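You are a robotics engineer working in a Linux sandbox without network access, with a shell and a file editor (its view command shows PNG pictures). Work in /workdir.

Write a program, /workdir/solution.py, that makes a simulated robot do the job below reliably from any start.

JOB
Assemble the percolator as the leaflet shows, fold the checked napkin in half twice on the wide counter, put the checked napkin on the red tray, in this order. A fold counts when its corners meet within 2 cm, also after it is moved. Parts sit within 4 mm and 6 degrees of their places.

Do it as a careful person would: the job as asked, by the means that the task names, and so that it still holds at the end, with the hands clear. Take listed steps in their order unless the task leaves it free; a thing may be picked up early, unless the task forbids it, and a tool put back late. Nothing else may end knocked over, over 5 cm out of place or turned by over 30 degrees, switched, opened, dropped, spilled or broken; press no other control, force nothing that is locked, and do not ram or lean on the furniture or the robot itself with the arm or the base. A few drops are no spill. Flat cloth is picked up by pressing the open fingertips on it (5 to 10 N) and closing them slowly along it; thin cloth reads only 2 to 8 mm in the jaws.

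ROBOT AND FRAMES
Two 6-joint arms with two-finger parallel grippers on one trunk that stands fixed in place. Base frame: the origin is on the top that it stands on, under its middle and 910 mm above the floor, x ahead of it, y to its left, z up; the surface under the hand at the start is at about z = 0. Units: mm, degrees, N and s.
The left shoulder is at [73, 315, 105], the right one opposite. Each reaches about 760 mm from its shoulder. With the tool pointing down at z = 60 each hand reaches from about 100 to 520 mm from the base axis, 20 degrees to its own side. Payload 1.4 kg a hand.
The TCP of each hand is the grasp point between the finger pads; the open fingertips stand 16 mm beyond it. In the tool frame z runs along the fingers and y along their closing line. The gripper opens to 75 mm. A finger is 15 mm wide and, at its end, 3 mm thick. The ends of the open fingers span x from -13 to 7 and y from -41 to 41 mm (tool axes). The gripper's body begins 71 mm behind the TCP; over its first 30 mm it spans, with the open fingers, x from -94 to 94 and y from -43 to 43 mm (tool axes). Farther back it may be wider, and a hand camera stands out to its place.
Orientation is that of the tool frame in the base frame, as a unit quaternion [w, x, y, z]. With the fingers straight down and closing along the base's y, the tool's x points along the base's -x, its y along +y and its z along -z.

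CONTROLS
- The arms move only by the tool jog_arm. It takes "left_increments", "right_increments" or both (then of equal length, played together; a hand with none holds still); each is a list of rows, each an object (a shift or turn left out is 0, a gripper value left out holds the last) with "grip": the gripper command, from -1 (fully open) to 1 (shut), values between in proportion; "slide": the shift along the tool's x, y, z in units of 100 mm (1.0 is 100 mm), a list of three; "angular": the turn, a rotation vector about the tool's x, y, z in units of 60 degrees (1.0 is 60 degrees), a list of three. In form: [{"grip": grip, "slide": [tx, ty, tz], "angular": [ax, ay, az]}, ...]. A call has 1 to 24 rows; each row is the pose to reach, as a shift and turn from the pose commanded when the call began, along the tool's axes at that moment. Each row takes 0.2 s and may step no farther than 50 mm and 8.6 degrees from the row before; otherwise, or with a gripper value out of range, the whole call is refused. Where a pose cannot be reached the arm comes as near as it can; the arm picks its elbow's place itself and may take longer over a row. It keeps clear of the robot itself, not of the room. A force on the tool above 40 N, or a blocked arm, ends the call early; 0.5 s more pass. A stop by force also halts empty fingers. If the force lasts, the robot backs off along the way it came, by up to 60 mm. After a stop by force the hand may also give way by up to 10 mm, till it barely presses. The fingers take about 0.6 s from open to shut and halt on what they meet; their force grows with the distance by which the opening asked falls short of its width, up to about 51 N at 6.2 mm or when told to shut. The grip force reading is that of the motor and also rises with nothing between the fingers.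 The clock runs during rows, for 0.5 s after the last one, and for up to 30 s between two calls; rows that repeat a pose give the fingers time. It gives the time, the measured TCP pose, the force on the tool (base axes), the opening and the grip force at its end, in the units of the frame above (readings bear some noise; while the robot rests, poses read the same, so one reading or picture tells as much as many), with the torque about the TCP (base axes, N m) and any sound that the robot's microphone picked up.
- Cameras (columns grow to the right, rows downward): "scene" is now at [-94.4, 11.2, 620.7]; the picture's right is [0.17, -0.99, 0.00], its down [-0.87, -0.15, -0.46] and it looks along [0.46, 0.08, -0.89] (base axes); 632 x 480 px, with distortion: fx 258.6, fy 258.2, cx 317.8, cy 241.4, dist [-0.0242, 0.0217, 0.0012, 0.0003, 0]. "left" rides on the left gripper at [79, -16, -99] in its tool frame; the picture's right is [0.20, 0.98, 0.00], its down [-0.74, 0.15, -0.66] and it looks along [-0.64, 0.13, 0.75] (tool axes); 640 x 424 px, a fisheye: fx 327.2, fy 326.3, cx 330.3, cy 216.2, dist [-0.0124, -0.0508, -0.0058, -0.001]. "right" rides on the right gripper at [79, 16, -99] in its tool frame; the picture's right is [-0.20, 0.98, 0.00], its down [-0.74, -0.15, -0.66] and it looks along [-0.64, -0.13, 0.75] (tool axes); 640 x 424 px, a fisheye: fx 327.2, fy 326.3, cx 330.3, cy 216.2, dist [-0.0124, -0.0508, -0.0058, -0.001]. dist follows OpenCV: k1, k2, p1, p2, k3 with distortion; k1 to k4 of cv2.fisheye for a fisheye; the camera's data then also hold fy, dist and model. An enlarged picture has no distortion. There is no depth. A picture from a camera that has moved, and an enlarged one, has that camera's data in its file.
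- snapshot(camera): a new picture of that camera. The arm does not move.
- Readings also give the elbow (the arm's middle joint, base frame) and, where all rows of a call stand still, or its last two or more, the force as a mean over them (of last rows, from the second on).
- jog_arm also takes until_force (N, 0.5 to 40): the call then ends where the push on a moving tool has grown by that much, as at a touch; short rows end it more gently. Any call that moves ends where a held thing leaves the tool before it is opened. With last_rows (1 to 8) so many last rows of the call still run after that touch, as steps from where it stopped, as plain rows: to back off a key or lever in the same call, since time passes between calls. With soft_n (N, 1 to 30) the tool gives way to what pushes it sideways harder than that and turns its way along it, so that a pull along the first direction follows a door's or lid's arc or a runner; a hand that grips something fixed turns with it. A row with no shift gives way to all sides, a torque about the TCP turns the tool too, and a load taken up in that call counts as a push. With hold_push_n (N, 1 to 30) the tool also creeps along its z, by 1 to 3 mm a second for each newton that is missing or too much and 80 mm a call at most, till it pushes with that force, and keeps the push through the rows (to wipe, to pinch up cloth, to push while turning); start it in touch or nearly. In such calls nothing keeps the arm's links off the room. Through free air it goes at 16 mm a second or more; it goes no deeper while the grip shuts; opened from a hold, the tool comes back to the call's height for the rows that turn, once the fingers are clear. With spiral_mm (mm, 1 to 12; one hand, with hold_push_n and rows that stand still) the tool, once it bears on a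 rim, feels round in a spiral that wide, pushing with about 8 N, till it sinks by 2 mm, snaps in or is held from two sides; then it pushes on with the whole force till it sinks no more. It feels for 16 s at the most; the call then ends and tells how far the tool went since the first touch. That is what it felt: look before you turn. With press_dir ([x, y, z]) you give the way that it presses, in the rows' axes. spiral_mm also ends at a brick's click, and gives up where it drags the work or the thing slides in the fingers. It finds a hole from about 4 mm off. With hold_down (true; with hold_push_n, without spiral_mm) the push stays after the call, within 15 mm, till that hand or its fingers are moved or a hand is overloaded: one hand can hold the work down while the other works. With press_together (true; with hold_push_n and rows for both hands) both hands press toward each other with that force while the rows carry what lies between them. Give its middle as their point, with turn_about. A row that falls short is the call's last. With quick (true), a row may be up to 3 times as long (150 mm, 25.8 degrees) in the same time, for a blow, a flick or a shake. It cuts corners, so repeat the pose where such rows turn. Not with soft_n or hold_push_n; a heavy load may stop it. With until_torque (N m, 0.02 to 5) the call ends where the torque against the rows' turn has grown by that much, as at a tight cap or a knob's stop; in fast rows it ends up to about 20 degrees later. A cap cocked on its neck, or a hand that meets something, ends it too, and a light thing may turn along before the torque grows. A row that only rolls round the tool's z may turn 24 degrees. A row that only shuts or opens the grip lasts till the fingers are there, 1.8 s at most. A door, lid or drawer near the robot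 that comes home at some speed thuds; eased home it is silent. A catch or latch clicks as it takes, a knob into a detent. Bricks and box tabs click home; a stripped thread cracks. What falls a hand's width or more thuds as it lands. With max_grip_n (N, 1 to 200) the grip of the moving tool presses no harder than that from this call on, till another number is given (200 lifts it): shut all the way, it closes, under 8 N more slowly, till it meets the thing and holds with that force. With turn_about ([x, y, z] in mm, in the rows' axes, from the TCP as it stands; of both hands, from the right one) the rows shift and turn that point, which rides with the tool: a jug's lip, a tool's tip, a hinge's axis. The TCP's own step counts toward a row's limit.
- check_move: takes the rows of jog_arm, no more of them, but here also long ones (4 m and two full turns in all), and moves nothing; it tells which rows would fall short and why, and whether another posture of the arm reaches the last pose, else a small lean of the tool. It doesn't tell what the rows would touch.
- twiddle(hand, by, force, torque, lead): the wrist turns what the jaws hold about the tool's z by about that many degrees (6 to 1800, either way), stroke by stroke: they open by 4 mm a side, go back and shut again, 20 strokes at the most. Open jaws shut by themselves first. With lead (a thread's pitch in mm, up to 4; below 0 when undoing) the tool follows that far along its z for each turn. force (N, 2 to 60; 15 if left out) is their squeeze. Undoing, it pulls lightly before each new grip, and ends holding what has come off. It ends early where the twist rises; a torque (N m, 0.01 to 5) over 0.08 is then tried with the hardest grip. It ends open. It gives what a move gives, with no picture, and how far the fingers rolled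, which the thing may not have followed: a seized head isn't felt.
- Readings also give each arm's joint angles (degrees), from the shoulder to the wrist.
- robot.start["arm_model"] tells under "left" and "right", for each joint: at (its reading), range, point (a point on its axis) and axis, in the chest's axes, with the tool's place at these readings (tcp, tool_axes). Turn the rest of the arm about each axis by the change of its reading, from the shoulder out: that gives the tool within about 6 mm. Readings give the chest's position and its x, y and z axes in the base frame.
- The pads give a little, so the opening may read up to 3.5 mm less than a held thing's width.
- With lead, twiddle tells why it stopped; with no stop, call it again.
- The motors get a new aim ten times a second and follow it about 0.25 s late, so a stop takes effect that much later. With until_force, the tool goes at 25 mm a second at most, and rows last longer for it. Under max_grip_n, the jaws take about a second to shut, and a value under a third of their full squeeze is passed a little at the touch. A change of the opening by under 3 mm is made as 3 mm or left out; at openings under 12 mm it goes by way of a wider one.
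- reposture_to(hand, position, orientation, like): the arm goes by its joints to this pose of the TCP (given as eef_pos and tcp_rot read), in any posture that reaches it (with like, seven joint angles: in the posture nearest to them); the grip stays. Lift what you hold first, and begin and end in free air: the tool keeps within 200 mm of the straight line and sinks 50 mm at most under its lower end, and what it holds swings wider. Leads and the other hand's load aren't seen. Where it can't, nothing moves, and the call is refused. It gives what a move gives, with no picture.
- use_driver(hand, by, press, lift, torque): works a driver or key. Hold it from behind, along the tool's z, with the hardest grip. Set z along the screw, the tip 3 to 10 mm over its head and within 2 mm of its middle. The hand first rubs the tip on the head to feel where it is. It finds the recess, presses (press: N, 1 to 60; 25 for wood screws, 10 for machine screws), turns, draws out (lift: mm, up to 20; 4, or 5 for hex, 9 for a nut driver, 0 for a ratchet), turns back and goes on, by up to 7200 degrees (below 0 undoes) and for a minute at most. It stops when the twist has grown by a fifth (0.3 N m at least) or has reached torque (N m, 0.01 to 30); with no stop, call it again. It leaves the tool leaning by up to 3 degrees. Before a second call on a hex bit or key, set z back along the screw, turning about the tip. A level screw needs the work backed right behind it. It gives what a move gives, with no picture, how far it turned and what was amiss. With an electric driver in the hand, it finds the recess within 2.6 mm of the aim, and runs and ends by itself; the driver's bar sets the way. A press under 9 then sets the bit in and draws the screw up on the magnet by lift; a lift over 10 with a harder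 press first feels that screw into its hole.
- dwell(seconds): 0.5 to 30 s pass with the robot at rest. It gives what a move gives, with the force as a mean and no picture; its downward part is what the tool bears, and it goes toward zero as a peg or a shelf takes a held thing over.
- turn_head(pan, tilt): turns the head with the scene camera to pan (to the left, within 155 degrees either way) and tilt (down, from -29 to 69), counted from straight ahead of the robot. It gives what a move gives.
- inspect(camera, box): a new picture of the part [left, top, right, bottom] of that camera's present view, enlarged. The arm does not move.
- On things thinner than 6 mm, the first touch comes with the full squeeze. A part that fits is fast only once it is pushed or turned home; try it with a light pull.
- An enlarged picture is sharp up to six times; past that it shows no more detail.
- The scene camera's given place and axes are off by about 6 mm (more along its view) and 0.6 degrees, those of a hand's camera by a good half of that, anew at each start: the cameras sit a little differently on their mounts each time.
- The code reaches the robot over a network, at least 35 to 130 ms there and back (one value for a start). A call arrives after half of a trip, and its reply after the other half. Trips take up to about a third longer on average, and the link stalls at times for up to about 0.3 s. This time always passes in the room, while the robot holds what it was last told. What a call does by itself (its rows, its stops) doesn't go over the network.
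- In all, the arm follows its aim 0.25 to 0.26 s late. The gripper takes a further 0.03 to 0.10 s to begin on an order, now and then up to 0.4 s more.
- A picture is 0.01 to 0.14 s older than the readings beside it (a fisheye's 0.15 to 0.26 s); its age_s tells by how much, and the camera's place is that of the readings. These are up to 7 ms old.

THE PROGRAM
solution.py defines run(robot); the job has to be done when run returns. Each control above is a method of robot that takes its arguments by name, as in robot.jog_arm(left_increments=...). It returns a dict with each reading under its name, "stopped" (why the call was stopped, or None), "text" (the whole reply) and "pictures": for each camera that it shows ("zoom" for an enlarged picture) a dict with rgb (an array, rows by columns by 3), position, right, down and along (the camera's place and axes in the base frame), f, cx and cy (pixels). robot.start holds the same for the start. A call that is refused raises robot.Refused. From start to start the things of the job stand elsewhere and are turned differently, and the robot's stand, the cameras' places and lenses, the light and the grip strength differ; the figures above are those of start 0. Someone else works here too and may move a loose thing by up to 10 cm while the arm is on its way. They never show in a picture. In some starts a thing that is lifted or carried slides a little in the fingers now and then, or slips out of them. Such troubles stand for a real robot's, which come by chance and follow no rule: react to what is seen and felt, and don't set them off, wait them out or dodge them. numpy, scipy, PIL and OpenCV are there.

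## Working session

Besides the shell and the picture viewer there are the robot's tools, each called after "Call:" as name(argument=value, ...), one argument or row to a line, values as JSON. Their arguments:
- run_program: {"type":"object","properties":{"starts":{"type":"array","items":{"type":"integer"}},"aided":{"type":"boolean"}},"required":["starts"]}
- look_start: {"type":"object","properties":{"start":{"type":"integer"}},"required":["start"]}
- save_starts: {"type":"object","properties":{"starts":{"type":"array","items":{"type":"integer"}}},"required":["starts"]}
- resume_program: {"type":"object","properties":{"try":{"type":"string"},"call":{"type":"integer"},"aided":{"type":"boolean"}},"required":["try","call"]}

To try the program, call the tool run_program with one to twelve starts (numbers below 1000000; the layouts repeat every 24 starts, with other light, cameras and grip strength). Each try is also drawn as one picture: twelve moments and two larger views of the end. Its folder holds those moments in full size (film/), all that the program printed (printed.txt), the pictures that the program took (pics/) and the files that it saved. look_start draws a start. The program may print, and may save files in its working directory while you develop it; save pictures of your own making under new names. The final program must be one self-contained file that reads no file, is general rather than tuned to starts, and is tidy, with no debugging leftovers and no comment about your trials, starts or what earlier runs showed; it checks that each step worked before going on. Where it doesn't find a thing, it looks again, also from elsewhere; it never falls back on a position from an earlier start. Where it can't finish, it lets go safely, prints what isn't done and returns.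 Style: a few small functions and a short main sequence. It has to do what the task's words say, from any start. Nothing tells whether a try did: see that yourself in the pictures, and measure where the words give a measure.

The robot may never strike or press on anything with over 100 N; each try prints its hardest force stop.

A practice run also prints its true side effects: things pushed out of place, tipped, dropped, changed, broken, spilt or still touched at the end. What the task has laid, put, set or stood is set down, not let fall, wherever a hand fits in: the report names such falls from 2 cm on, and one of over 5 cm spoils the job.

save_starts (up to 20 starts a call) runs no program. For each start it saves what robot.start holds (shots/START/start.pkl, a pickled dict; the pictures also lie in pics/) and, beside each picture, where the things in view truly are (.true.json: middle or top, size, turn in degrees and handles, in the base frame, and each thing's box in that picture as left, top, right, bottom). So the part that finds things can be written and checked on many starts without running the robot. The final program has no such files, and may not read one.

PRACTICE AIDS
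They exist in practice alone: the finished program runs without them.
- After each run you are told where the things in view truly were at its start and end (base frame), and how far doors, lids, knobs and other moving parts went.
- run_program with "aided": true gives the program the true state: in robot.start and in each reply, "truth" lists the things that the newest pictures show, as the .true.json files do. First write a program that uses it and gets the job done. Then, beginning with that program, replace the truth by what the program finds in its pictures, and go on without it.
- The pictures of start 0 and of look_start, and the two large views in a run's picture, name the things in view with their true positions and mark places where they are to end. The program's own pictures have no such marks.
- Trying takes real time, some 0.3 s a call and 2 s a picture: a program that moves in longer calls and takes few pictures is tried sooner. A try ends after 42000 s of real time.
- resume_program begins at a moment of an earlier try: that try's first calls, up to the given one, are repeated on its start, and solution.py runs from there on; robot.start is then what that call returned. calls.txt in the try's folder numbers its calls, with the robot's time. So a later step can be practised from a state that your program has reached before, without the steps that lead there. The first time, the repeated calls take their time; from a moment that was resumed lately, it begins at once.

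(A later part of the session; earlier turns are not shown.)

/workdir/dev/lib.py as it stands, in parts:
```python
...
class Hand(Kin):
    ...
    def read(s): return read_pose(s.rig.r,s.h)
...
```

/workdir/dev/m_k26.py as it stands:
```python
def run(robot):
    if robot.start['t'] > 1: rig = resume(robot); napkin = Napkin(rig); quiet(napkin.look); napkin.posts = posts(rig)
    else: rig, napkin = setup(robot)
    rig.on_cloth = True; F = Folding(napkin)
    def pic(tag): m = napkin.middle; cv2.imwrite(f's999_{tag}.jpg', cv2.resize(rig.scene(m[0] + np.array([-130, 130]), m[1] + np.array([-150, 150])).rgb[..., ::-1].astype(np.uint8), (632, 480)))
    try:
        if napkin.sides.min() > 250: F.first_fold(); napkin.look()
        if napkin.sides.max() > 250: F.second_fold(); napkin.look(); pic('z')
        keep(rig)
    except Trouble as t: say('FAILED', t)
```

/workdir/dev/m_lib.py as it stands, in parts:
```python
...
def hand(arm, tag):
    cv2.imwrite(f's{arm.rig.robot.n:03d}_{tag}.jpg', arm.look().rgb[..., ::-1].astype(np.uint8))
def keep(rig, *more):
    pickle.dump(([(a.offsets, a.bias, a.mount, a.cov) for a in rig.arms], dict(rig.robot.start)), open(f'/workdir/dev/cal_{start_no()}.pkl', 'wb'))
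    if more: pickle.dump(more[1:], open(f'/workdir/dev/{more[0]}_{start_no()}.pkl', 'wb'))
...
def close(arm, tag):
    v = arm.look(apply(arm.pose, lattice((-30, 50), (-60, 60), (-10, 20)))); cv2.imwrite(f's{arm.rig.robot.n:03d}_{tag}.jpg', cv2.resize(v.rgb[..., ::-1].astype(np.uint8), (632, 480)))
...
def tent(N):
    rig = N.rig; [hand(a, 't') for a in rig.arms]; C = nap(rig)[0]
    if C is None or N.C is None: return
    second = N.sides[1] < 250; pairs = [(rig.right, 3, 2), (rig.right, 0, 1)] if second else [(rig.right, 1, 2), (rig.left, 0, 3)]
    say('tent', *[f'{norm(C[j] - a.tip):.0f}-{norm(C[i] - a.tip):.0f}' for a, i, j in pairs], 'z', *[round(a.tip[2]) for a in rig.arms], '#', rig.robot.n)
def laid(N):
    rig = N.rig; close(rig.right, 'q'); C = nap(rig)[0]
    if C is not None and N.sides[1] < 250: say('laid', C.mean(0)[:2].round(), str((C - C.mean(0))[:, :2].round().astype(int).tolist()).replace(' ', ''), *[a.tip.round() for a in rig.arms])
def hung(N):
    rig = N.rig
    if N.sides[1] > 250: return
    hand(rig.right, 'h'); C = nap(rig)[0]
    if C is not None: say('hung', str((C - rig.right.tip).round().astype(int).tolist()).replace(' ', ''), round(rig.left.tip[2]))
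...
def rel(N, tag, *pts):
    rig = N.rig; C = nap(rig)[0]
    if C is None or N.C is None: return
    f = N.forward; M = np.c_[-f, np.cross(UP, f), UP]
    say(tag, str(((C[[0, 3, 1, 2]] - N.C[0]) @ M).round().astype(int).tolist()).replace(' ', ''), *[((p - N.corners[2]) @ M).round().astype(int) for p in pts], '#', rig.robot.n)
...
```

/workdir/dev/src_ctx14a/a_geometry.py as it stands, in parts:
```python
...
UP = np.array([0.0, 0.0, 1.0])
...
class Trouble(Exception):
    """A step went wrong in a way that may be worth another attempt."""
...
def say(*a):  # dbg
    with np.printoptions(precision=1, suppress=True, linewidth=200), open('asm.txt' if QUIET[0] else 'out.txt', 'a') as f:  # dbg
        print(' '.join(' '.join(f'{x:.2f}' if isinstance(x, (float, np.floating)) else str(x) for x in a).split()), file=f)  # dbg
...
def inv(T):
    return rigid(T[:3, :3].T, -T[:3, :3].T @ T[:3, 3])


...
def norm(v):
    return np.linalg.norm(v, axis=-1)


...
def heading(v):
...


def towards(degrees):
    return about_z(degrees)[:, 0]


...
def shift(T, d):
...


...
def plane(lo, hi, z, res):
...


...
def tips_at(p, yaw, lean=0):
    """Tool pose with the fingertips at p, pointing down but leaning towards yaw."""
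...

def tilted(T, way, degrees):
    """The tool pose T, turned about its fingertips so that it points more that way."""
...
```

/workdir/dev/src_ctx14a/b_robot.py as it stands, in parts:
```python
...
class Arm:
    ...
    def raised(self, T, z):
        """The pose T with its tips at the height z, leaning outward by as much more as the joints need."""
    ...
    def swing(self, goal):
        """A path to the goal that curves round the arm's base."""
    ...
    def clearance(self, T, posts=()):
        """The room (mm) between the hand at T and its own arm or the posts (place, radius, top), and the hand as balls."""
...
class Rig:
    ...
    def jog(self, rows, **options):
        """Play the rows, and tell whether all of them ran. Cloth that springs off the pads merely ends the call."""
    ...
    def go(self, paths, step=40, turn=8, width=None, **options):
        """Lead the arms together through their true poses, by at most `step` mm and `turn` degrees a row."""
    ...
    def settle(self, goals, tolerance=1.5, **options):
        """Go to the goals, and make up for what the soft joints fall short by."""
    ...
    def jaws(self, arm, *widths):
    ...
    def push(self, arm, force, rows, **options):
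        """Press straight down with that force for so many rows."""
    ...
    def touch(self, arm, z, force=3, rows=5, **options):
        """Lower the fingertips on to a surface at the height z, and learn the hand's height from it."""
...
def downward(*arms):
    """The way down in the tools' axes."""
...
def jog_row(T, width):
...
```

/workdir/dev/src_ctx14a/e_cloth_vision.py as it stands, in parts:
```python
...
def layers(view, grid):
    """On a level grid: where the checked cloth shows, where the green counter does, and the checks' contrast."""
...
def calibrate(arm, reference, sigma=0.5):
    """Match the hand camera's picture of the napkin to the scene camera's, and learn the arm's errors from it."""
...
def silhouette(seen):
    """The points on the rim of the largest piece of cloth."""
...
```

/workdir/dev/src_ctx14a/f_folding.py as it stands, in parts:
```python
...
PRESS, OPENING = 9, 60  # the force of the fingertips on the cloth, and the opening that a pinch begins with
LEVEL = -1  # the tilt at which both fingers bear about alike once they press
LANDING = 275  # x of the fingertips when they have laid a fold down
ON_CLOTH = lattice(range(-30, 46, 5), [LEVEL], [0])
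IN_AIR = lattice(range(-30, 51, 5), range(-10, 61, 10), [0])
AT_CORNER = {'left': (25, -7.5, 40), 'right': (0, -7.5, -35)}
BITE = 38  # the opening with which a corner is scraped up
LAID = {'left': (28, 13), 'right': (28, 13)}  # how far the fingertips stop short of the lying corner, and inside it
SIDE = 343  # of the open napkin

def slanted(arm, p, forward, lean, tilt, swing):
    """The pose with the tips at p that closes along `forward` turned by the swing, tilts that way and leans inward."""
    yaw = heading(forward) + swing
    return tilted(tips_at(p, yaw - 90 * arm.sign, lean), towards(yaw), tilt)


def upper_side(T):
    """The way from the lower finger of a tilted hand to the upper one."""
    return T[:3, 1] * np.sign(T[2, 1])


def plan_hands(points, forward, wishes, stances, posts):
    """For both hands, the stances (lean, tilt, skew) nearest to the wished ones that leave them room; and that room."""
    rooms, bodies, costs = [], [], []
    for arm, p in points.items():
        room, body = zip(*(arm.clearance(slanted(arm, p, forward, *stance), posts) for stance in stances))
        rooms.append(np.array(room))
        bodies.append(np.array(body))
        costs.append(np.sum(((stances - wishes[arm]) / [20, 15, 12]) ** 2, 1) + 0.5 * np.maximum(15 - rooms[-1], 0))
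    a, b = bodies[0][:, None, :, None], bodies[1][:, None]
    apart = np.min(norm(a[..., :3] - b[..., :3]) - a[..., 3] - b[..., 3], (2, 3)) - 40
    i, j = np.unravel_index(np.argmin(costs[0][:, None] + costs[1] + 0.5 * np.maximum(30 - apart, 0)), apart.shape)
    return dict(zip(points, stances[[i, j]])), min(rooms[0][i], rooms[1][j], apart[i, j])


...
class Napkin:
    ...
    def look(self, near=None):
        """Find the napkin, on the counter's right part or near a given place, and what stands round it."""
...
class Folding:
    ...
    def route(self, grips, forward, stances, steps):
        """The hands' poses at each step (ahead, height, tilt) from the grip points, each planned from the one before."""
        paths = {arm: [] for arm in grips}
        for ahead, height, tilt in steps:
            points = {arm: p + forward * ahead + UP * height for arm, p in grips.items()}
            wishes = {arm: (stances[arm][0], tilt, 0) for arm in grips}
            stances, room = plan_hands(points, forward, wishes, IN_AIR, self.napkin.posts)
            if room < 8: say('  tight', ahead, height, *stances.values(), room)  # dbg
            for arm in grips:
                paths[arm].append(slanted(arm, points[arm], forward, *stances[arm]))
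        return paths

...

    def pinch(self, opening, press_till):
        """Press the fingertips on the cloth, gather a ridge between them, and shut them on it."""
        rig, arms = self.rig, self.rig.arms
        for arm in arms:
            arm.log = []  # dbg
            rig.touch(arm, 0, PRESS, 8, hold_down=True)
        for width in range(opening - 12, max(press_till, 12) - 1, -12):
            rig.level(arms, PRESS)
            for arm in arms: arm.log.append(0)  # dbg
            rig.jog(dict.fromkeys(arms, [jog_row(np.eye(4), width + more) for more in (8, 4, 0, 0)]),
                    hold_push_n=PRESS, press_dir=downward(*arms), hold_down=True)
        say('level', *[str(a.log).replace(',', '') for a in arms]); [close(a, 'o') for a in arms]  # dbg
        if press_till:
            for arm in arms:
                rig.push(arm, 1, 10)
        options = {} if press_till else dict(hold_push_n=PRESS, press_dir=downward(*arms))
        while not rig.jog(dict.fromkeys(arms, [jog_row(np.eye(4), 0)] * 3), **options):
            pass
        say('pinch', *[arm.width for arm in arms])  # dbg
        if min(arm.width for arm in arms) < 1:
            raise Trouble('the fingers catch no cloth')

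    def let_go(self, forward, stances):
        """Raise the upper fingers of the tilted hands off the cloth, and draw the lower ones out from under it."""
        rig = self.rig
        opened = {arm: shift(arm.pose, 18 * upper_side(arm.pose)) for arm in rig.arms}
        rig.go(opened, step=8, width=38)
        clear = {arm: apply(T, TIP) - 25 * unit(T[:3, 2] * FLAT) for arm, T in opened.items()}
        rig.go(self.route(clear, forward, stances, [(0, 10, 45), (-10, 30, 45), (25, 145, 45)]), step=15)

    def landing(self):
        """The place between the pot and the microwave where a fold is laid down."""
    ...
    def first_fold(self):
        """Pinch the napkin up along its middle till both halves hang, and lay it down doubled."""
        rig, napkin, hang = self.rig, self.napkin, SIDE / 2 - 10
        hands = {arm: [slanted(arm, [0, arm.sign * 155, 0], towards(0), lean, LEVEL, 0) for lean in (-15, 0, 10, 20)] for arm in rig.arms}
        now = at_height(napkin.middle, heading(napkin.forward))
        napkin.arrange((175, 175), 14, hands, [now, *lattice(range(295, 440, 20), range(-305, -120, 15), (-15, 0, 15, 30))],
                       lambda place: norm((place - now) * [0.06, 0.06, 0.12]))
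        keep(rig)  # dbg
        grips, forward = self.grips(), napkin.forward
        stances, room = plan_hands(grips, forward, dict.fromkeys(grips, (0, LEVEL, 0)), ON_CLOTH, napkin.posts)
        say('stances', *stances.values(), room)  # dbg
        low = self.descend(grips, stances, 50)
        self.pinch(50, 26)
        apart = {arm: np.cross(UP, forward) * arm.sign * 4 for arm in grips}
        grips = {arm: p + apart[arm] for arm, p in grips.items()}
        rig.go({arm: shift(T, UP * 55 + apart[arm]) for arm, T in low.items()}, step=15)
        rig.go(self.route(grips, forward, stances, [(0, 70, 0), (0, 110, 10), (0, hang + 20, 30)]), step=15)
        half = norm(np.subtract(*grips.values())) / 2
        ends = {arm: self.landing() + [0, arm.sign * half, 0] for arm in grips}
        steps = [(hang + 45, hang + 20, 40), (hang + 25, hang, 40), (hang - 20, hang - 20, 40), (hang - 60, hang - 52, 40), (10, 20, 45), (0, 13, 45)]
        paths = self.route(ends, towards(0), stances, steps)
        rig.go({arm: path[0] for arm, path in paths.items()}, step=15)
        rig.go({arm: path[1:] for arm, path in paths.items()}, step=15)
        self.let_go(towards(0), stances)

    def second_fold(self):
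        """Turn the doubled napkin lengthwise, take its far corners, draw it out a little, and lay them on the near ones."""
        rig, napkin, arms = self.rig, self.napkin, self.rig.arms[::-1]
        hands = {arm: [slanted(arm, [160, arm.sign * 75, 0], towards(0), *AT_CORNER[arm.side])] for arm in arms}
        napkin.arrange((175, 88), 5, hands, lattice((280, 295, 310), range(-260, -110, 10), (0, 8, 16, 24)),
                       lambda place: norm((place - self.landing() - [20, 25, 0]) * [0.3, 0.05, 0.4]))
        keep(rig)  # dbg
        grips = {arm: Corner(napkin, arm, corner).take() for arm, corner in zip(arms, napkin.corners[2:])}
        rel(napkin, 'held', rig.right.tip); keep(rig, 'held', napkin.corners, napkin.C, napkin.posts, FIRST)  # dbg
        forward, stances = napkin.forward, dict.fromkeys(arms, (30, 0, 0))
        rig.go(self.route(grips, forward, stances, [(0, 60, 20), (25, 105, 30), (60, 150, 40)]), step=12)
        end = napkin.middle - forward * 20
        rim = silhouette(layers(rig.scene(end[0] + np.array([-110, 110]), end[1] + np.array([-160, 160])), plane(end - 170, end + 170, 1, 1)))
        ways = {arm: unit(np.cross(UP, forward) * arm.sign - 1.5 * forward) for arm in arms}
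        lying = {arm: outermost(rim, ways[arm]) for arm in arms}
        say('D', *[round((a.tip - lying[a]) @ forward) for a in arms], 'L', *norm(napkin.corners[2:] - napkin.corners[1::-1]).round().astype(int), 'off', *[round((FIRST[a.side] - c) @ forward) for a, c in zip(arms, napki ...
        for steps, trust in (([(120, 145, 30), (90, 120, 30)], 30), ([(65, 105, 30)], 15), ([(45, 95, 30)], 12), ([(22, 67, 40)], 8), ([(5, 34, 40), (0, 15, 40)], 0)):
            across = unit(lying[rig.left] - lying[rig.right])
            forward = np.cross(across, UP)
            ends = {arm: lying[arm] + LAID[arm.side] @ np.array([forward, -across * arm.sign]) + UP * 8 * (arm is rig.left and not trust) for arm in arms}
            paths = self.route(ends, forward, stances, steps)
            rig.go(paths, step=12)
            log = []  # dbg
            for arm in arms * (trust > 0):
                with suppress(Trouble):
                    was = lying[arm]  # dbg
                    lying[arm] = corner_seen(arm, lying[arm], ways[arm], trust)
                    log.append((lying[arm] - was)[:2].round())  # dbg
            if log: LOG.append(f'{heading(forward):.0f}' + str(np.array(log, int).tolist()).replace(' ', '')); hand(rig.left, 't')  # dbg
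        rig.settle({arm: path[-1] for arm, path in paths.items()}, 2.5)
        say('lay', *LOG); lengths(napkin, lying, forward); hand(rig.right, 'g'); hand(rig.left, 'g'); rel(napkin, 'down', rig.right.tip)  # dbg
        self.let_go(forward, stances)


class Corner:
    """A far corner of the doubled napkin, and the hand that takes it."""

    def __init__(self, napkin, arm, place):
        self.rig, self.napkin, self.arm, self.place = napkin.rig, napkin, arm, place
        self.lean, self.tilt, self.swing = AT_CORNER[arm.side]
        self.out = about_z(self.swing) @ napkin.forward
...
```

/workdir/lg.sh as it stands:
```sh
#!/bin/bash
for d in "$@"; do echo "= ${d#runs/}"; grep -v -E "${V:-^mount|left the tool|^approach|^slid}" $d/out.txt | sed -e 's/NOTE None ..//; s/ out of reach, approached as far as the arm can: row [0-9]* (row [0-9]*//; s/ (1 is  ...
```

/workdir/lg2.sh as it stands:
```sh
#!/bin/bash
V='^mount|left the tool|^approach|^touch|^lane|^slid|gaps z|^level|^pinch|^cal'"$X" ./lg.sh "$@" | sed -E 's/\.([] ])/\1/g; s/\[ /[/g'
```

```bash
cd /workdir && python3 - <<'E'
import re
p='dev/src/f_folding.py'; s=open(p).read()
a=s.index('def slanted'); b=s.index('def upper_side')
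s=s[:a]+'''def slanted(arm, p, forward, lean, tilt, roll):
    """The pose with the tips at p that points inward by the lean and forward by the tilt. Unrolled, it closes forward."""
    T = tips_at(p, heading(forward) + arm.sign * (roll - 90))
    return tilted(tilted(T, np.cross(forward, UP) * arm.sign, lean), forward, tilt)


'''+s[b:]
s=s.replace('''    rooms, bodies, costs = [], [], []
    for arm, p in points.items():
        room, body = zip(*(arm.clearance(slanted(arm, p, forward, *stance), posts) for stance in stances))''','''    rooms, bodies, costs = [], [], []
    for arm, p in points.items():
        room, body = zip(*(arm.clearance(slanted(arm, p, forward, *stance, wishes[arm][2]), posts) for stance in stances))''')
s=s.replace("np.sum(((stances - wishes[arm]) / [20, 15, 12]) ** 2, 1)","np.sum(((stances - wishes[arm][:2]) / [20, 15]) ** 2, 1)")
s=s.replace("return dict(zip(points, stances[[i, j]])), min(","return {arm: (*stances[k], wishes[arm][2]) for arm, k in zip(points, (i, j))}, min(")
s=s.replace("[LEVEL], [0])","[LEVEL])").replace("range(-10, 61, 10), [0])","range(-10, 61, 10))")
s=s.replace("wishes = {arm: (stances[arm][0], tilt, 0) for arm in grips}","wishes = {arm: (stances[arm][0], tilt, stances[arm][2]) for arm in grips}")
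a=s.index('    def second_fold')
s=s[:a]+'''    def second_fold(self):
        """Turn the doubled napkin lengthwise, take it up by the middles of its long sides, and lay it down doubled."""
        rig, napkin, hang = self.rig, self.napkin, SIDE / 2 - 10
        grips, forward = self.grips(), napkin.forward
        across = np.cross(UP, forward)
        grips[rig.left] -= across * 10
        hem = Hem(napkin, rig.right, grips[rig.right] - across * 16 + forward * AHEAD)
        grips[rig.right] = hem.take()
        rel(napkin, 'held', rig.right.tip); keep(rig, 'held', napkin.corners, napkin.C, napkin.posts)  # dbg
        arm, stances = rig.left, {rig.left: (10, LEVEL, 0), rig.right: (30, 0, 90)}
        low = slanted(arm, grips[arm], forward, *stances[arm])
        rig.go({arm: arm.swing(arm.raised(low, 220))}, width=75)
        rig.go({arm: arm.raised(low, 110)})
        calibrate(arm, napkin.seen, 2)
        rig.go({arm: shift(low, UP * 40)}, step=25, width=50)
        calibrate(arm, napkin.seen, 2)
        rig.settle({arm: shift(low, UP * 20)}, 1.2, step=25)
        self.pinch([arm], 50, 0)
        rig.go(self.route(grips, forward, stances, [(0, 70, 0)]), step=15)
        tent(napkin)  # dbg
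        rig.go(self.route(grips, forward, stances, [(0, 110, 10), (0, hang + 20, 30)]), step=15)
        half = norm(np.subtract(*grips.values())) / 2
        ends = {arm: self.landing() + [0, arm.sign * half, 0] for arm in grips}
        steps = [(hang + 45, hang + 20, 40), (hang + 25, hang, 40), (hang - 20, hang - 20, 40), (hang - 60, hang - 52, 40), (10, 20, 45), (0, 13, 45)]
        paths = self.route(ends, towards(0), stances, steps)
        rig.go({arm: path[0] for arm, path in paths.items()}, step=15)
        hung(napkin)  # dbg
        rig.go({arm: path[1:] for arm, path in paths.items()}, step=15)
        laid(napkin)  # dbg
        self.let_go(towards(0), stances)


AHEAD = 0


class Hem:
    """The middle of the doubled napkin's open side, and the hand that takes it."""

    def __init__(self, napkin, arm, place):
        self.rig, self.napkin, self.arm, self.place = napkin.rig, napkin, arm, place
        self.lean, self.out = 7.5, np.cross(UP, napkin.forward) * arm.sign

    def pose(self, distance, z):
        """The hand's pose at the height z, with the open outer finger that far beyond the hem."""
        p = self.place + self.out * (distance - BITE / 2)
        return self.arm.raised(slanted(self.arm, p, self.napkin.forward, self.lean, 0, 90), z)

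    @property
    def slope(self):
        """The tilt that the hand really has; it nears zero as the inner finger comes down on the cloth."""
        closing = self.arm.pose[:3, 1]
        return np.degrees(np.arcsin(closing[2] * np.sign(closing @ self.out)))

    def offset(self):
        """How far beyond its place the hand's camera shows the hem."""
        rim = silhouette(layers(self.arm.look(), plane(self.place - 70, self.place + 70, 1, 0.5))) - self.place
        return np.max(rim[np.abs(rim @ self.napkin.forward + 10) < 12] @ self.out, initial=-70)

    def approach(self):
        """Set the outer finger on the counter just beyond the hem, and the inner one on the cloth."""
        rig, arm = self.rig, self.arm
        rig.go({arm: self.pose(15, 45)}, width=BITE)
        self.place = self.place + self.out * self.offset()
        rig.settle({arm: self.pose(15, 18)}, 3, step=15)
        rig.touch(arm, 0, 4, 8)
        self.place = self.place + self.out * self.offset()
        rig.go({arm: shift(arm.pose, UP * 25)}, step=10)
        rig.settle({arm: self.pose(5, 8)}, step=10)
        rig.push(arm, PRESS + 1, 6, hold_down=True)
        close(arm, 'a')  # dbg

    def drag(self, distances, widths):
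        arm = self.arm
        rows = [jog_row(inv(arm.pose) @ shift(arm.pose, -self.out * d), width) for d, width in zip(distances, widths)]
        self.rig.jog({arm: rows}, hold_push_n=PRESS + 1, press_dir=downward(arm), hold_down=True)

    def scrape(self):
        """Sweep the hem into the jaws. The soft wrist, bent by the drag, keeps the outer finger under both layers."""
        arm, start = self.arm, self.arm.tip
        tilt = lambda: round(self.slope); self.log = [round((start - self.place) @ self.out + BITE / 2)]  # dbg
        for _ in range(10):
            if (start - arm.tip) @ self.out < (3 if self.slope > -3.7 else 14):
                self.drag((3, 6, 9), [None] * 3)
        self.log += [tilt(), round((start - arm.tip) @ self.out)]  # dbg
        steps = np.arange(1, (BITE - 10) // 4)
        self.drag(steps * 1.5, BITE - steps * 4)
        self.log += [tilt(), round((start - arm.tip) @ self.out)]; close(arm, 'b')  # dbg
        self.rig.jaws(arm, 0, 0)
        rel(self.napkin, 'shut', arm.tip)  # dbg

    def is_held(self):
        """Lift the hem and look whether a layer has stayed behind."""
        rig, arm = self.rig, self.arm
        rig.go({arm: shift(arm.pose, UP * 35 + self.out * 20)}, step=10)
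        rig.go({arm: self.pose(-35, 50)}, step=10)
        cleared = -self.offset()
        say('scrape', self.log, arm.width, round(cleared)); close(arm, 'c'); hand(arm, 'd')  # dbg
        return arm.width > 0.5 and cleared > 27

    def take(self):
        """Get hold of the hem with both layers, lean the hand out of the other's way, and tell where it is."""
        rig, arm, home = self.rig, self.arm, self.place
        rig.go({arm: arm.swing(self.pose(15, 220))}, width=BITE)
        rig.go({arm: self.pose(15, 120)})
        calibrate(arm, self.napkin.seen, 1)
        for _ in range(3):
            self.approach()
            self.scrape()
            if self.is_held():
                self.place, self.lean = home, 30
                rig.go({arm: self.pose(-9, 20)}, step=10)
                return self.place - self.out * (9 + BITE / 2)
            rig.go({arm: self.pose(-11, 8)}, step=8)
            rig.go({arm: self.pose(15, 45)}, step=8, width=BITE)
        raise Trouble('the fingers do not catch the hem')

'''
s=s.replace('''    def pinch(self, opening, press_till):''','''    def pinch(self, arms, opening, press_till):''').replace('''        rig, arms = self.rig, self.rig.arms
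        for arm in arms:
            arm.log = []''','''        rig = self.rig
        for arm in arms:
            arm.log = []''').replace("self.pinch(50, 26)","self.pinch(rig.arms, 50, 26)").replace("BITE = 38","BITE = 50")
open(p,'w').write(s)
E
python3 dev/build.py dev/m_k26.py; grep -n "look" runs/103_start{1,113,14,2,7}/out.txt | cut -c1-150 | head -30
```

```text
1560 lines
runs/103_start1/out.txt:2:look [ 387. -235.] 8 [340. 339.] gaps z 3 # 13
runs/103_start1/out.txt:7:look [ 394. -232.] 5 [337. 334.] gaps z 5 # 32
runs/103_start1/out.txt:12:look [ 397. -233.] 4 [337. 333.] gaps z 5 # 48
runs/103_start1/out.txt:20:look [ 351. -249.] 5 [161. 342.] gaps 8 9 [[-3,-9],[-1,-8]] z 17 # 83
runs/103_start1/out.txt:25:look [ 294. -207.] 3 [340. 164.] gaps 10 8 [[-8,2],[-9,-3]] z 18 # 136
runs/103_start1/out.txt:37:look [ 351. -214.] 8 [164. 165.] gaps 16 7 10 9 18 12 [[-6,-2],[10,0],[1,0],[-4,1]] z 37 # 223
runs/103_start1/out.txt:38:look [ 349. -212.] 10 [162. 168.] gaps 16 7 10 9 18 12 [[-6,-2],[10,0],[1,0],[-4,1]] z 37 # 225
runs/103_start1/out.txt:44:look [411. -76.] -39 [166. 164.] gaps 15 7 11 9 22 16 [[0,-4],[0,11],[-2,2],[2,-8]] z 37 # 257
runs/103_start1/out.txt:49:look [422. 46.] 4 [176. 156.] gaps 15 8 10 8 21 15 [[1,-5],[0,10],[-2,2],[1,-8]] z 37 # 307
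runs/103_start1/out.txt:54:look [438. 37.] 5 [175. 158.] gaps 15 8 11 8 22 16 [[1,-5],[-1,11],[-2,3],[2,-9]] z 36 # 326
runs/103_start1/out.txt:58:look [358. 288.] 29 [167. 161.] gaps 9 10 20 1 15 14 [[8,3],[-1,2],[-1,1],[-6,-6]] z 44 # 347
runs/103_start1/out.txt:63:look [332. 301.] 3 [160. 168.] gaps 9 10 19 1 14 14 [[7,4],[-1,1],[-2,1],[-5,-6]] z 44 # 378
runs/103_start113/out.txt:2:look [ 414. -177.] 11 [350. 350.] gaps z 3 # 13
runs/103_start113/out.txt:7:look [ 398. -198.] 15 [346. 348.] gaps z 4 # 48
runs/103_start113/out.txt:16:look [ 345. -171.] 2 [171. 350.] gaps 10 7 [[-3,-6],[-3,-10]] z 17 # 81
runs/103_start113/out.txt:21:look [ 285. -156.] 8 [342. 173.] gaps 10 7 [[-6,4],[-10,2]] z 17 # 122
runs/103_start113/out.txt:33:look [ 315. -167.] 7 [174. 173.] gaps 16 8 9 7 22 15 [[-3,3],[10,-4],[4,-1],[-11,2]] z 23 # 213
runs/103_start113/out.txt:34:look [ 314. -166.] 7 [173. 170.] gaps 16 8 9 7 22 15 [[-3,3],[10,-4],[4,-1],[-11,2]] z 23 # 215
runs/103_start113/out.txt:39:look [219. -85.] 16 [170. 172.] gaps 16 9 9 7 23 16 [[-3,2],[11,-4],[4,-1],[-11,3]] z 23 # 247
runs/103_start113/out.txt:44:look [172. 91.] -44 [168. 171.] gaps 16 9 8 6 22 16 [[-2,-4],[4,10],[1,5],[-3,-11]] z 23 # 296
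runs/103_start113/out.txt:49:look [152. 101.] -32 [164. 171.] gaps 15 8 9 7 22 16 [[-2,-3],[4,10],[1,4],[-3,-11]] z 22 # 329
runs/103_start113/out.txt:53:look [369. 378.] -32 [169. 191.] gaps 19 24 30 5 11 6 [[9,15],[1,-1],[-3,-4],[-7,-9]] z 48 # 348
runs/103_start113/out.txt:59:look [347. 338.] -3 [180. 166.] gaps 24 28 35 5 12 7 [[20,5],[-1,-2],[-6,-2],[-13,-1]] z 35 # 388
runs/103_start14/out.txt:2:look [ 422. -303.] -4 [346. 336.] gaps z 3 # 13
runs/103_start14/out.txt:7:look [ 395. -269.] 3 [341. 339.] gaps z 4 # 61
runs/103_start14/out.txt:12:look [ 396. -264.] 5 [342. 340.] gaps z 4 # 91
runs/103_start14/out.txt:17:look [ 398. -262.] 8 [343. 337.] gaps z 4 # 113
runs/103_start14/out.txt:26:look [ 346. -288.] 3 [166. 343.] gaps 9 10 [[-7,-7],[-5,-8]] z 17 # 150
runs/103_start14/out.txt:31:look [ 296. -256.] 14 [336. 170.] gaps 11 10 [[-8,7],[-11,3]] z 20 # 180
runs/103_start14/out.txt:36:look [ 298. -257.] 12 [336. 170.] gaps 10 10 [[-8,7],[-10,2]] z 20 # 198
```

Call:
resume_program(
  try="103_start113",
  call=122,
  aided=true,
)

```text
start 113: the program ran to its end; ended at 261 s after 79 calls; force stops 0; side effects: none; picture: runs/107_start113/film.png
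truly, at the start (base frame, mm): percolator middle [354.0, 130.0, 58.0], turned -171.0 degrees; pump stem middle [406.0, 272.0, 56.0], turned -91.0 degrees; coil spring middle [351.0, 337.0, 12.0], turned -91.0 degrees; coffee strainer middle [414.0, 398.0, 22.0], turned -91.0 degrees; spreader disc middle [282.0, 400.0, 10.0], turned -91.0 degrees; percolator lid middle [288.0, 276.0, 24.0], turned -91.0 degrees; checked napkin middle [415.0, -180.0, 0.0], its own corners [[209.0, -39.0, 1.0], [275.0, -375.0, 1.0], [612.0, -316.0, 1.0], [545.0, 21.0, 1.0]], 100% lying open; wide counter top [400.0, 70.0, 0.0], turned -90.0 degrees; red tray top [347.0, 333.0, 4.0], turned -91.0 degrees; red tray middle [347.0, 333.0, 6.0], turned -91.0 degrees; microwave door middle [481.0, -493.0, 144.0], turned to 0.0 degrees (shut 0.0, open 100.0); microwave time dial middle [236.0, -468.0, 149.0], turned to 0.0 degrees (shut 0.0, open 330.0); microwave stop button middle [258.0, -477.0, 47.0], slid to -0.0 (shut 0.0, open 2.0); microwave start button middle [214.0, -477.0, 47.0], slid to -0.0 (shut 0.0, open 2.0); percolator leaflet middle [708.0, 161.0, 133.0], turned -84.0 degrees; microwave turntable middle [472.0, -663.0, 49.0], turned to 0.0 degrees (shut 0.0, open 90.0)
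truly, at the end (base frame, mm): percolator middle [354.0, 130.0, 58.0], turned -171.0 degrees; pump stem middle [406.0, 272.0, 56.0], turned -91.0 degrees; coil spring middle [351.0, 337.0, 12.0], turned -91.0 degrees; coffee strainer middle [414.0, 398.0, 22.0], turned -91.0 degrees; spreader disc middle [282.0, 400.0, 10.0], turned -91.0 degrees; percolator lid middle [288.0, 276.0, 24.0], turned -91.0 degrees; checked napkin middle [284.0, -156.0, 4.0], its own corners [[439.0, -224.0, 1.0], [156.0, -263.0, 1.0], [178.0, -279.0, 1.0], [410.0, -229.0, 2.0]], 48% lying open; wide counter top [400.0, 70.0, 0.0], turned -90.0 degrees; red tray top [347.0, 333.0, 4.0], turned -91.0 degrees; microwave door middle [481.0, -493.0, 144.0], turned to 0.0 degrees (shut 0.0, open 100.0); red tray middle [347.0, 333.0, 6.0], turned -91.0 degrees; toaster cancel button middle [-10.0, -495.0, 38.0], slid to -0.0 (shut 0.0, open 2.0)
truly, parts that move: microwave door turns from 0 (shut) to 100 (open) degrees: 0 at the start, 0 to 0 on the way, 0 at the end; microwave time dial turns from 0 (shut) to 330 (open) degrees: 0 at the start, 0 to 0 on the way, 0 at the end; microwave stop button slides from 0 (shut) to 2 (open) mm: -0 at the start, -0 to -0 on the way, -0 at the end; microwave start button slides from 0 (shut) to 2 (open) mm: -0 at the start, -0 to -0 on the way, -0 at the end; microwave turntable turns from 0 (shut) to 90 (open) degrees: 0 at the start, 0 to 0 on the way, 0 at the end; toaster cancel button slides from 0 (shut) to 2 (open) mm: -0 at the start, -0 to -0 on the way, -0 at the end; toaster browning dial turns from 0 (shut) to 250 (open) degrees: 100 at the start, 100 to 100 on the way, 100 at the end
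```

```bash
cd /workdir && ./lg2.sh runs/107*; python3 tags.py "a:0 b:0 c:0 d:0 a:1 b:1 c:1 d:1" 400 runs/107*
```

```text
= 107_start113
shut [[10,4,0],[21,6,1],[326,-7,0],[336,-4,1]] [179 50 2] # 23
scrape [6, -2, 7, -6, 34] 1.80 26
shut [[13,10,0],[32,9,0],[321,-3,0],[313,-12,1]] [178 56 3] # 47
scrape [4, -2, 5, -5, 30] 2.10 17
shut [[35,-5,0],[48,-4,6],[322,-4,0],[302,-22,0]] [175 68 1] # 72
scrape [4, -2, 4, -6, 35] 2.10 11
FAILED the fingers do not catch the hem
```

View /workdir/pics/m.png

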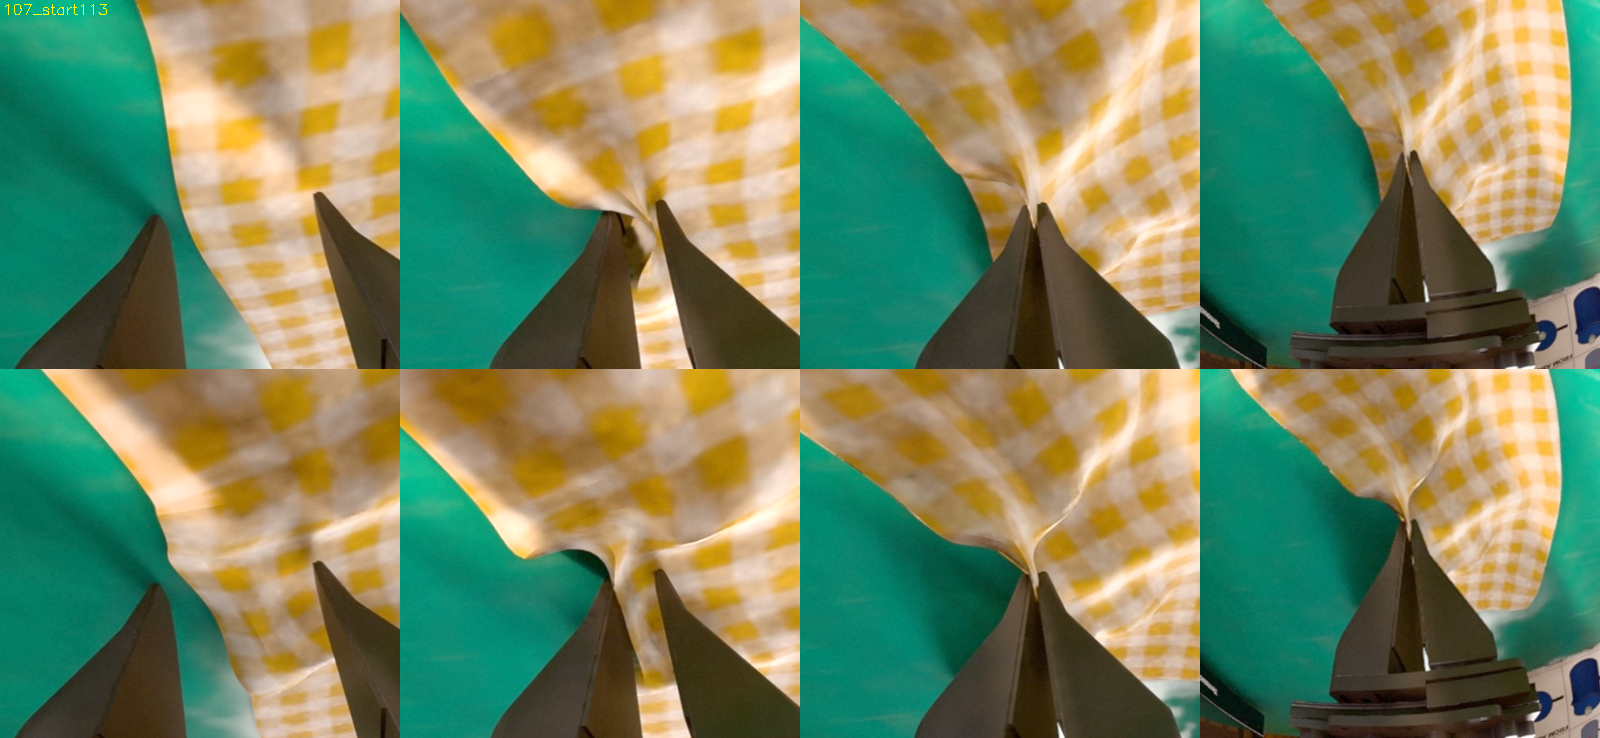

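```bash
cd /workdir && sed -i 's/and cleared > 27$/and cleared > 12/' dev/src/f_folding.py && python3 dev/build.py dev/m_k26.py
```

```text
1560 lines
```

Call:
resume_program(
  try="103_start113",
  call=122,
  aided=true,
)

```text
start 113: the program ran to its end; ended at 264 s after 59 calls; force stops 0; side effects: none; picture: runs/108_start113/film.png
truly, at the start (base frame, mm): percolator middle [354.0, 130.0, 58.0], turned -171.0 degrees; pump stem middle [406.0, 272.0, 56.0], turned -91.0 degrees; coil spring middle [351.0, 337.0, 12.0], turned -91.0 degrees; coffee strainer middle [414.0, 398.0, 22.0], turned -91.0 degrees; spreader disc middle [282.0, 400.0, 10.0], turned -91.0 degrees; percolator lid middle [288.0, 276.0, 24.0], turned -91.0 degrees; checked napkin middle [415.0, -180.0, 0.0], its own corners [[209.0, -39.0, 1.0], [275.0, -375.0, 1.0], [612.0, -316.0, 1.0], [545.0, 21.0, 1.0]], 100% lying open; wide counter top [400.0, 70.0, 0.0], turned -90.0 degrees; red tray top [347.0, 333.0, 4.0], turned -91.0 degrees; red tray middle [347.0, 333.0, 6.0], turned -91.0 degrees; microwave door middle [481.0, -493.0, 144.0], turned to 0.0 degrees (shut 0.0, open 100.0); microwave time dial middle [236.0, -468.0, 149.0], turned to 0.0 degrees (shut 0.0, open 330.0); microwave stop button middle [258.0, -477.0, 47.0], slid to -0.0 (shut 0.0, open 2.0); microwave start button middle [214.0, -477.0, 47.0], slid to -0.0 (shut 0.0, open 2.0); percolator leaflet middle [708.0, 161.0, 133.0], turned -84.0 degrees; microwave turntable middle [472.0, -663.0, 49.0], turned to 0.0 degrees (shut 0.0, open 90.0)
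truly, at the end (base frame, mm): percolator middle [354.0, 130.0, 58.0], turned -171.0 degrees; pump stem middle [406.0, 272.0, 56.0], turned -91.0 degrees; coil spring middle [351.0, 337.0, 12.0], turned -91.0 degrees; coffee strainer middle [414.0, 398.0, 22.0], turned -91.0 degrees; spreader disc middle [282.0, 400.0, 10.0], turned -91.0 degrees; percolator lid middle [288.0, 276.0, 24.0], turned -91.0 degrees; checked napkin middle [329.0, -187.0, 8.0], its own corners [[383.0, -297.0, 1.0], [386.0, -269.0, 1.0], [380.0, -272.0, 1.0], [372.0, -294.0, 2.0]], 25% lying open; wide counter top [400.0, 70.0, 0.0], turned -90.0 degrees; red tray top [347.0, 333.0, 4.0], turned -91.0 degrees; microwave time dial middle [236.0, -468.0, 149.0], turned to 0.0 degrees (shut 0.0, open 330.0); microwave door middle [481.0, -493.0, 144.0], turned to 0.0 degrees (shut 0.0, open 100.0); microwave stop button middle [258.0, -477.0, 47.0], slid to -0.0 (shut 0.0, open 2.0); microwave start button middle [214.0, -477.0, 47.0], slid to -0.0 (shut 0.0, open 2.0); red tray middle [347.0, 333.0, 6.0], turned -91.0 degrees; glass dish middle [425.0, -678.0, 296.0], turned 180.0 degrees
truly, parts that move: microwave door turns from 0 (shut) to 100 (open) degrees: 0 at the start, 0 to 0 on the way, 0 at the end; microwave time dial turns from 0 (shut) to 330 (open) degrees: 0 at the start, 0 to 0 on the way, 0 at the end; microwave stop button slides from 0 (shut) to 2 (open) mm: -0 at the start, -0 to -0 on the way, -0 at the end; microwave start button slides from 0 (shut) to 2 (open) mm: -0 at the start, -0 to -0 on the way, -0 at the end; microwave turntable turns from 0 (shut) to 90 (open) degrees: 0 at the start, 0 to 0 on the way, 0 at the end
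```

```bash
cd /workdir && ./lg2.sh runs/108*; python3 tags.py "o t:0 t:1 h q z" 400 runs/108*; ls runs/108*/film
```

```text
= 108_start113
shut [[19,-5,0],[25,0,1],[331,-6,0],[337,-3,3]] [179 52 1] # 22
scrape [4, -2, 5, -6, 34] 2.80 31
held [[44,-24,3],[52,-18,4],[305,-18,3],[316,-17,9]] [177 25 25] # 28
tent 157-145 149-150 z 36 68 # 49
hung [[-10,-43,-110],[-33,-10,-148],[-34,-5,-153],[15,-56,-87]] 185
laid [377 -282] [[2,-14],[7,14],[0,10],[-8,-11]] [279 -128 18] [280 -236 14]
look [343 -196] -18 [153 166] gaps 28 25 11 7 29 23 [[7,-13],[1,15],[-4,10],[-5,-13]] z 38 # 58
00_177s.png
01_187s.png
02_187s.png
03_203s.png
04_215s.png
05_215s.png
06_227s.png
07_227s.png
08_240s.png
09_254s.png
10_254s.png
11_264s.png
```

View /workdir/pics/m.png

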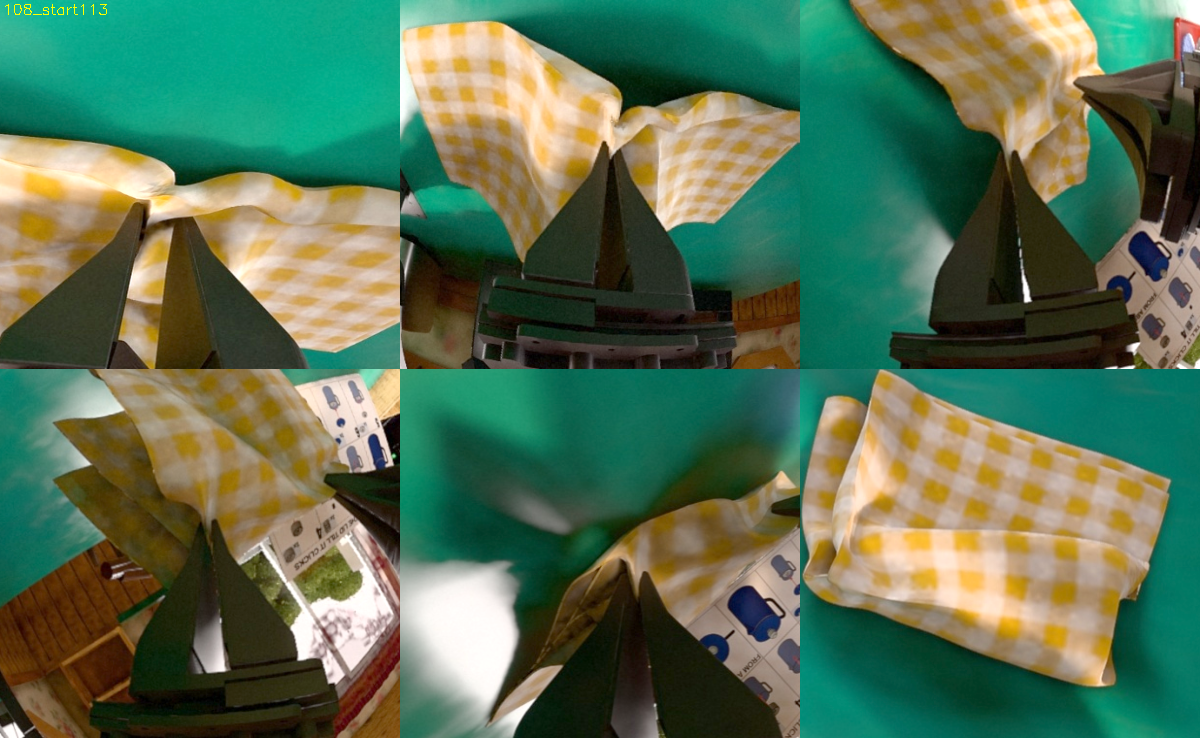

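```bash
cd /workdir && python3 - <<'E'
p='dev/src/f_folding.py'; s=open(p).read()
s=s.replace("wishes = {arm: (stances[arm][0], tilt, stances[arm][2]) for arm in grips}","wishes = {arm: (45, 20 * (height < 60), 90) if stances[arm][2] else (stances[arm][0], tilt, 0) for arm in grips}")
s=s.replace("BITE = 50","BITE = 40").replace("UP * 35 + self.out * 20","UP * 35 + self.out * 10")
s=s.replace("self.place, self.lean = home, 30\n                rig.go({arm: self.pose(-9, 20)}, step=10)\n                return self.place - self.out * (9 + BITE / 2)","self.lean = 35\n                rig.go({arm: self.pose(-18, 20)}, step=10)\n                return self.place - self.out * (18 + BITE / 2)")
open(p,'w').write(s)
E
python3 dev/build.py dev/m_k26.py
```

```text
1560 lines
```

Call:
resume_program(
  try="103_start113",
  call=122,
  aided=true,
)

```text
start 113: the program ran to its end; ended at 257 s after 60 calls; force stops 0; side effects: none; picture: runs/109_start113/film.png
truly, at the start (base frame, mm): percolator middle [354.0, 130.0, 58.0], turned -171.0 degrees; pump stem middle [406.0, 272.0, 56.0], turned -91.0 degrees; coil spring middle [351.0, 337.0, 12.0], turned -91.0 degrees; coffee strainer middle [414.0, 398.0, 22.0], turned -91.0 degrees; spreader disc middle [282.0, 400.0, 10.0], turned -91.0 degrees; percolator lid middle [288.0, 276.0, 24.0], turned -91.0 degrees; checked napkin middle [415.0, -180.0, 0.0], its own corners [[209.0, -39.0, 1.0], [275.0, -375.0, 1.0], [612.0, -316.0, 1.0], [545.0, 21.0, 1.0]], 100% lying open; wide counter top [400.0, 70.0, 0.0], turned -90.0 degrees; red tray top [347.0, 333.0, 4.0], turned -91.0 degrees; red tray middle [347.0, 333.0, 6.0], turned -91.0 degrees; microwave door middle [481.0, -493.0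, 144.0], turned to 0.0 degrees (shut 0.0, open 100.0); microwave time dial middle [236.0, -468.0, 149.0], turned to 0.0 degrees (shut 0.0, open 330.0); microwave stop button middle [258.0, -477.0, 47.0], slid to -0.0 (shut 0.0, open 2.0); microwave start button middle [214.0, -477.0, 47.0], slid to -0.0 (shut 0.0, open 2.0); percolator leaflet middle [708.0, 161.0, 133.0], turned -84.0 degrees; microwave turntable middle [472.0, -663.0, 49.0], turned to 0.0 degrees (shut 0.0, open 90.0)
truly, at the end (base frame, mm): percolator middle [354.0, 130.0, 58.0], turned -171.0 degrees; pump stem middle [406.0, 272.0, 56.0], turned -91.0 degrees; coil spring middle [351.0, 337.0, 12.0], turned -91.0 degrees; coffee strainer middle [414.0, 398.0, 22.0], turned -91.0 degrees; spreader disc middle [282.0, 400.0, 10.0], turned -91.0 degrees; percolator lid middle [288.0, 276.0, 24.0], turned -91.0 degrees; checked napkin middle [355.0, -152.0, 12.0], its own corners [[477.0, -110.0, 1.0], [331.0, -170.0, 1.0], [380.0, -290.0, 1.0], [360.0, -288.0, 2.0]], 33% lying open; wide counter top [400.0, 70.0, 0.0], turned -90.0 degrees; red tray top [347.0, 333.0, 4.0], turned -91.0 degrees; microwave time dial middle [236.0, -468.0, 149.0], turned to 0.0 degrees (shut 0.0, open 330.0); microwave door middle [481.0, -493.0, 144.0], turned to 0.0 degrees (shut 0.0, open 100.0); microwave stop button middle [258.0, -477.0, 47.0], slid to -0.0 (shut 0.0, open 2.0); red tray middle [347.0, 333.0, 6.0], turned -91.0 degrees; microwave start button middle [214.0, -477.0, 47.0], slid to -0.0 (shut 0.0, open 2.0); glass dish middle [425.0, -678.0, 296.0], turned 180.0 degrees
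truly, parts that move: microwave door turns from 0 (shut) to 100 (open) degrees: 0 at the start, 0 to 0 on the way, 0 at the end; microwave time dial turns from 0 (shut) to 330 (open) degrees: 0 at the start, 0 to 0 on the way, 0 at the end; microwave stop button slides from 0 (shut) to 2 (open) mm: -0 at the start, -0 to -0 on the way, -0 at the end; microwave start button slides from 0 (shut) to 2 (open) mm: -0 at the start, -0 to -0 on the way, -0 at the end; microwave turntable turns from 0 (shut) to 90 (open) degrees: 0 at the start, 0 to 0 on the way, 0 at the end; toaster cancel button slides from 0 (shut) to 2 (open) mm: -0 at the start, -0 to -0 on the way, -0 at the end
```

```bash
cd /workdir && ./lg2.sh runs/109*; grep '^cal' runs/109*/out.txt; python3 tags.py "b c o t:0 t:1 h q z" 400 runs/109*
```

```text
= 109_start113
shut [[5,0,0],[18,1,1],[338,-3,0],[340,-1,1]] [179 40 1] # 22
scrape [5, -3, 7, -5, 29] 1.80 31
held [[6,1,0],[29,-1,2],[333,-3,0],[320,-11,6]] [178 29 24] # 28
tent 151-152 174-175 z 32 68 # 50
hung [[9,103,-188],[-131,57,-187],[-31,-18,-143],[50,-29,-117]] 189
laid [386 -212] [[92,103],[-55,43],[-8,-74],[-29,-72]] [275 -136 19] [276 -236 13]
look [372 -159] -11 [122 251] gaps 158 130 122 20 [[71,-109],[-82,-197]] z 39 # 59
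cal l [ -0. -10. 8. -1. -1. -1.] 0.22 0.97
cal l [ -1. -11. 8. 0. -1. -1.] 0.24 0.96
```

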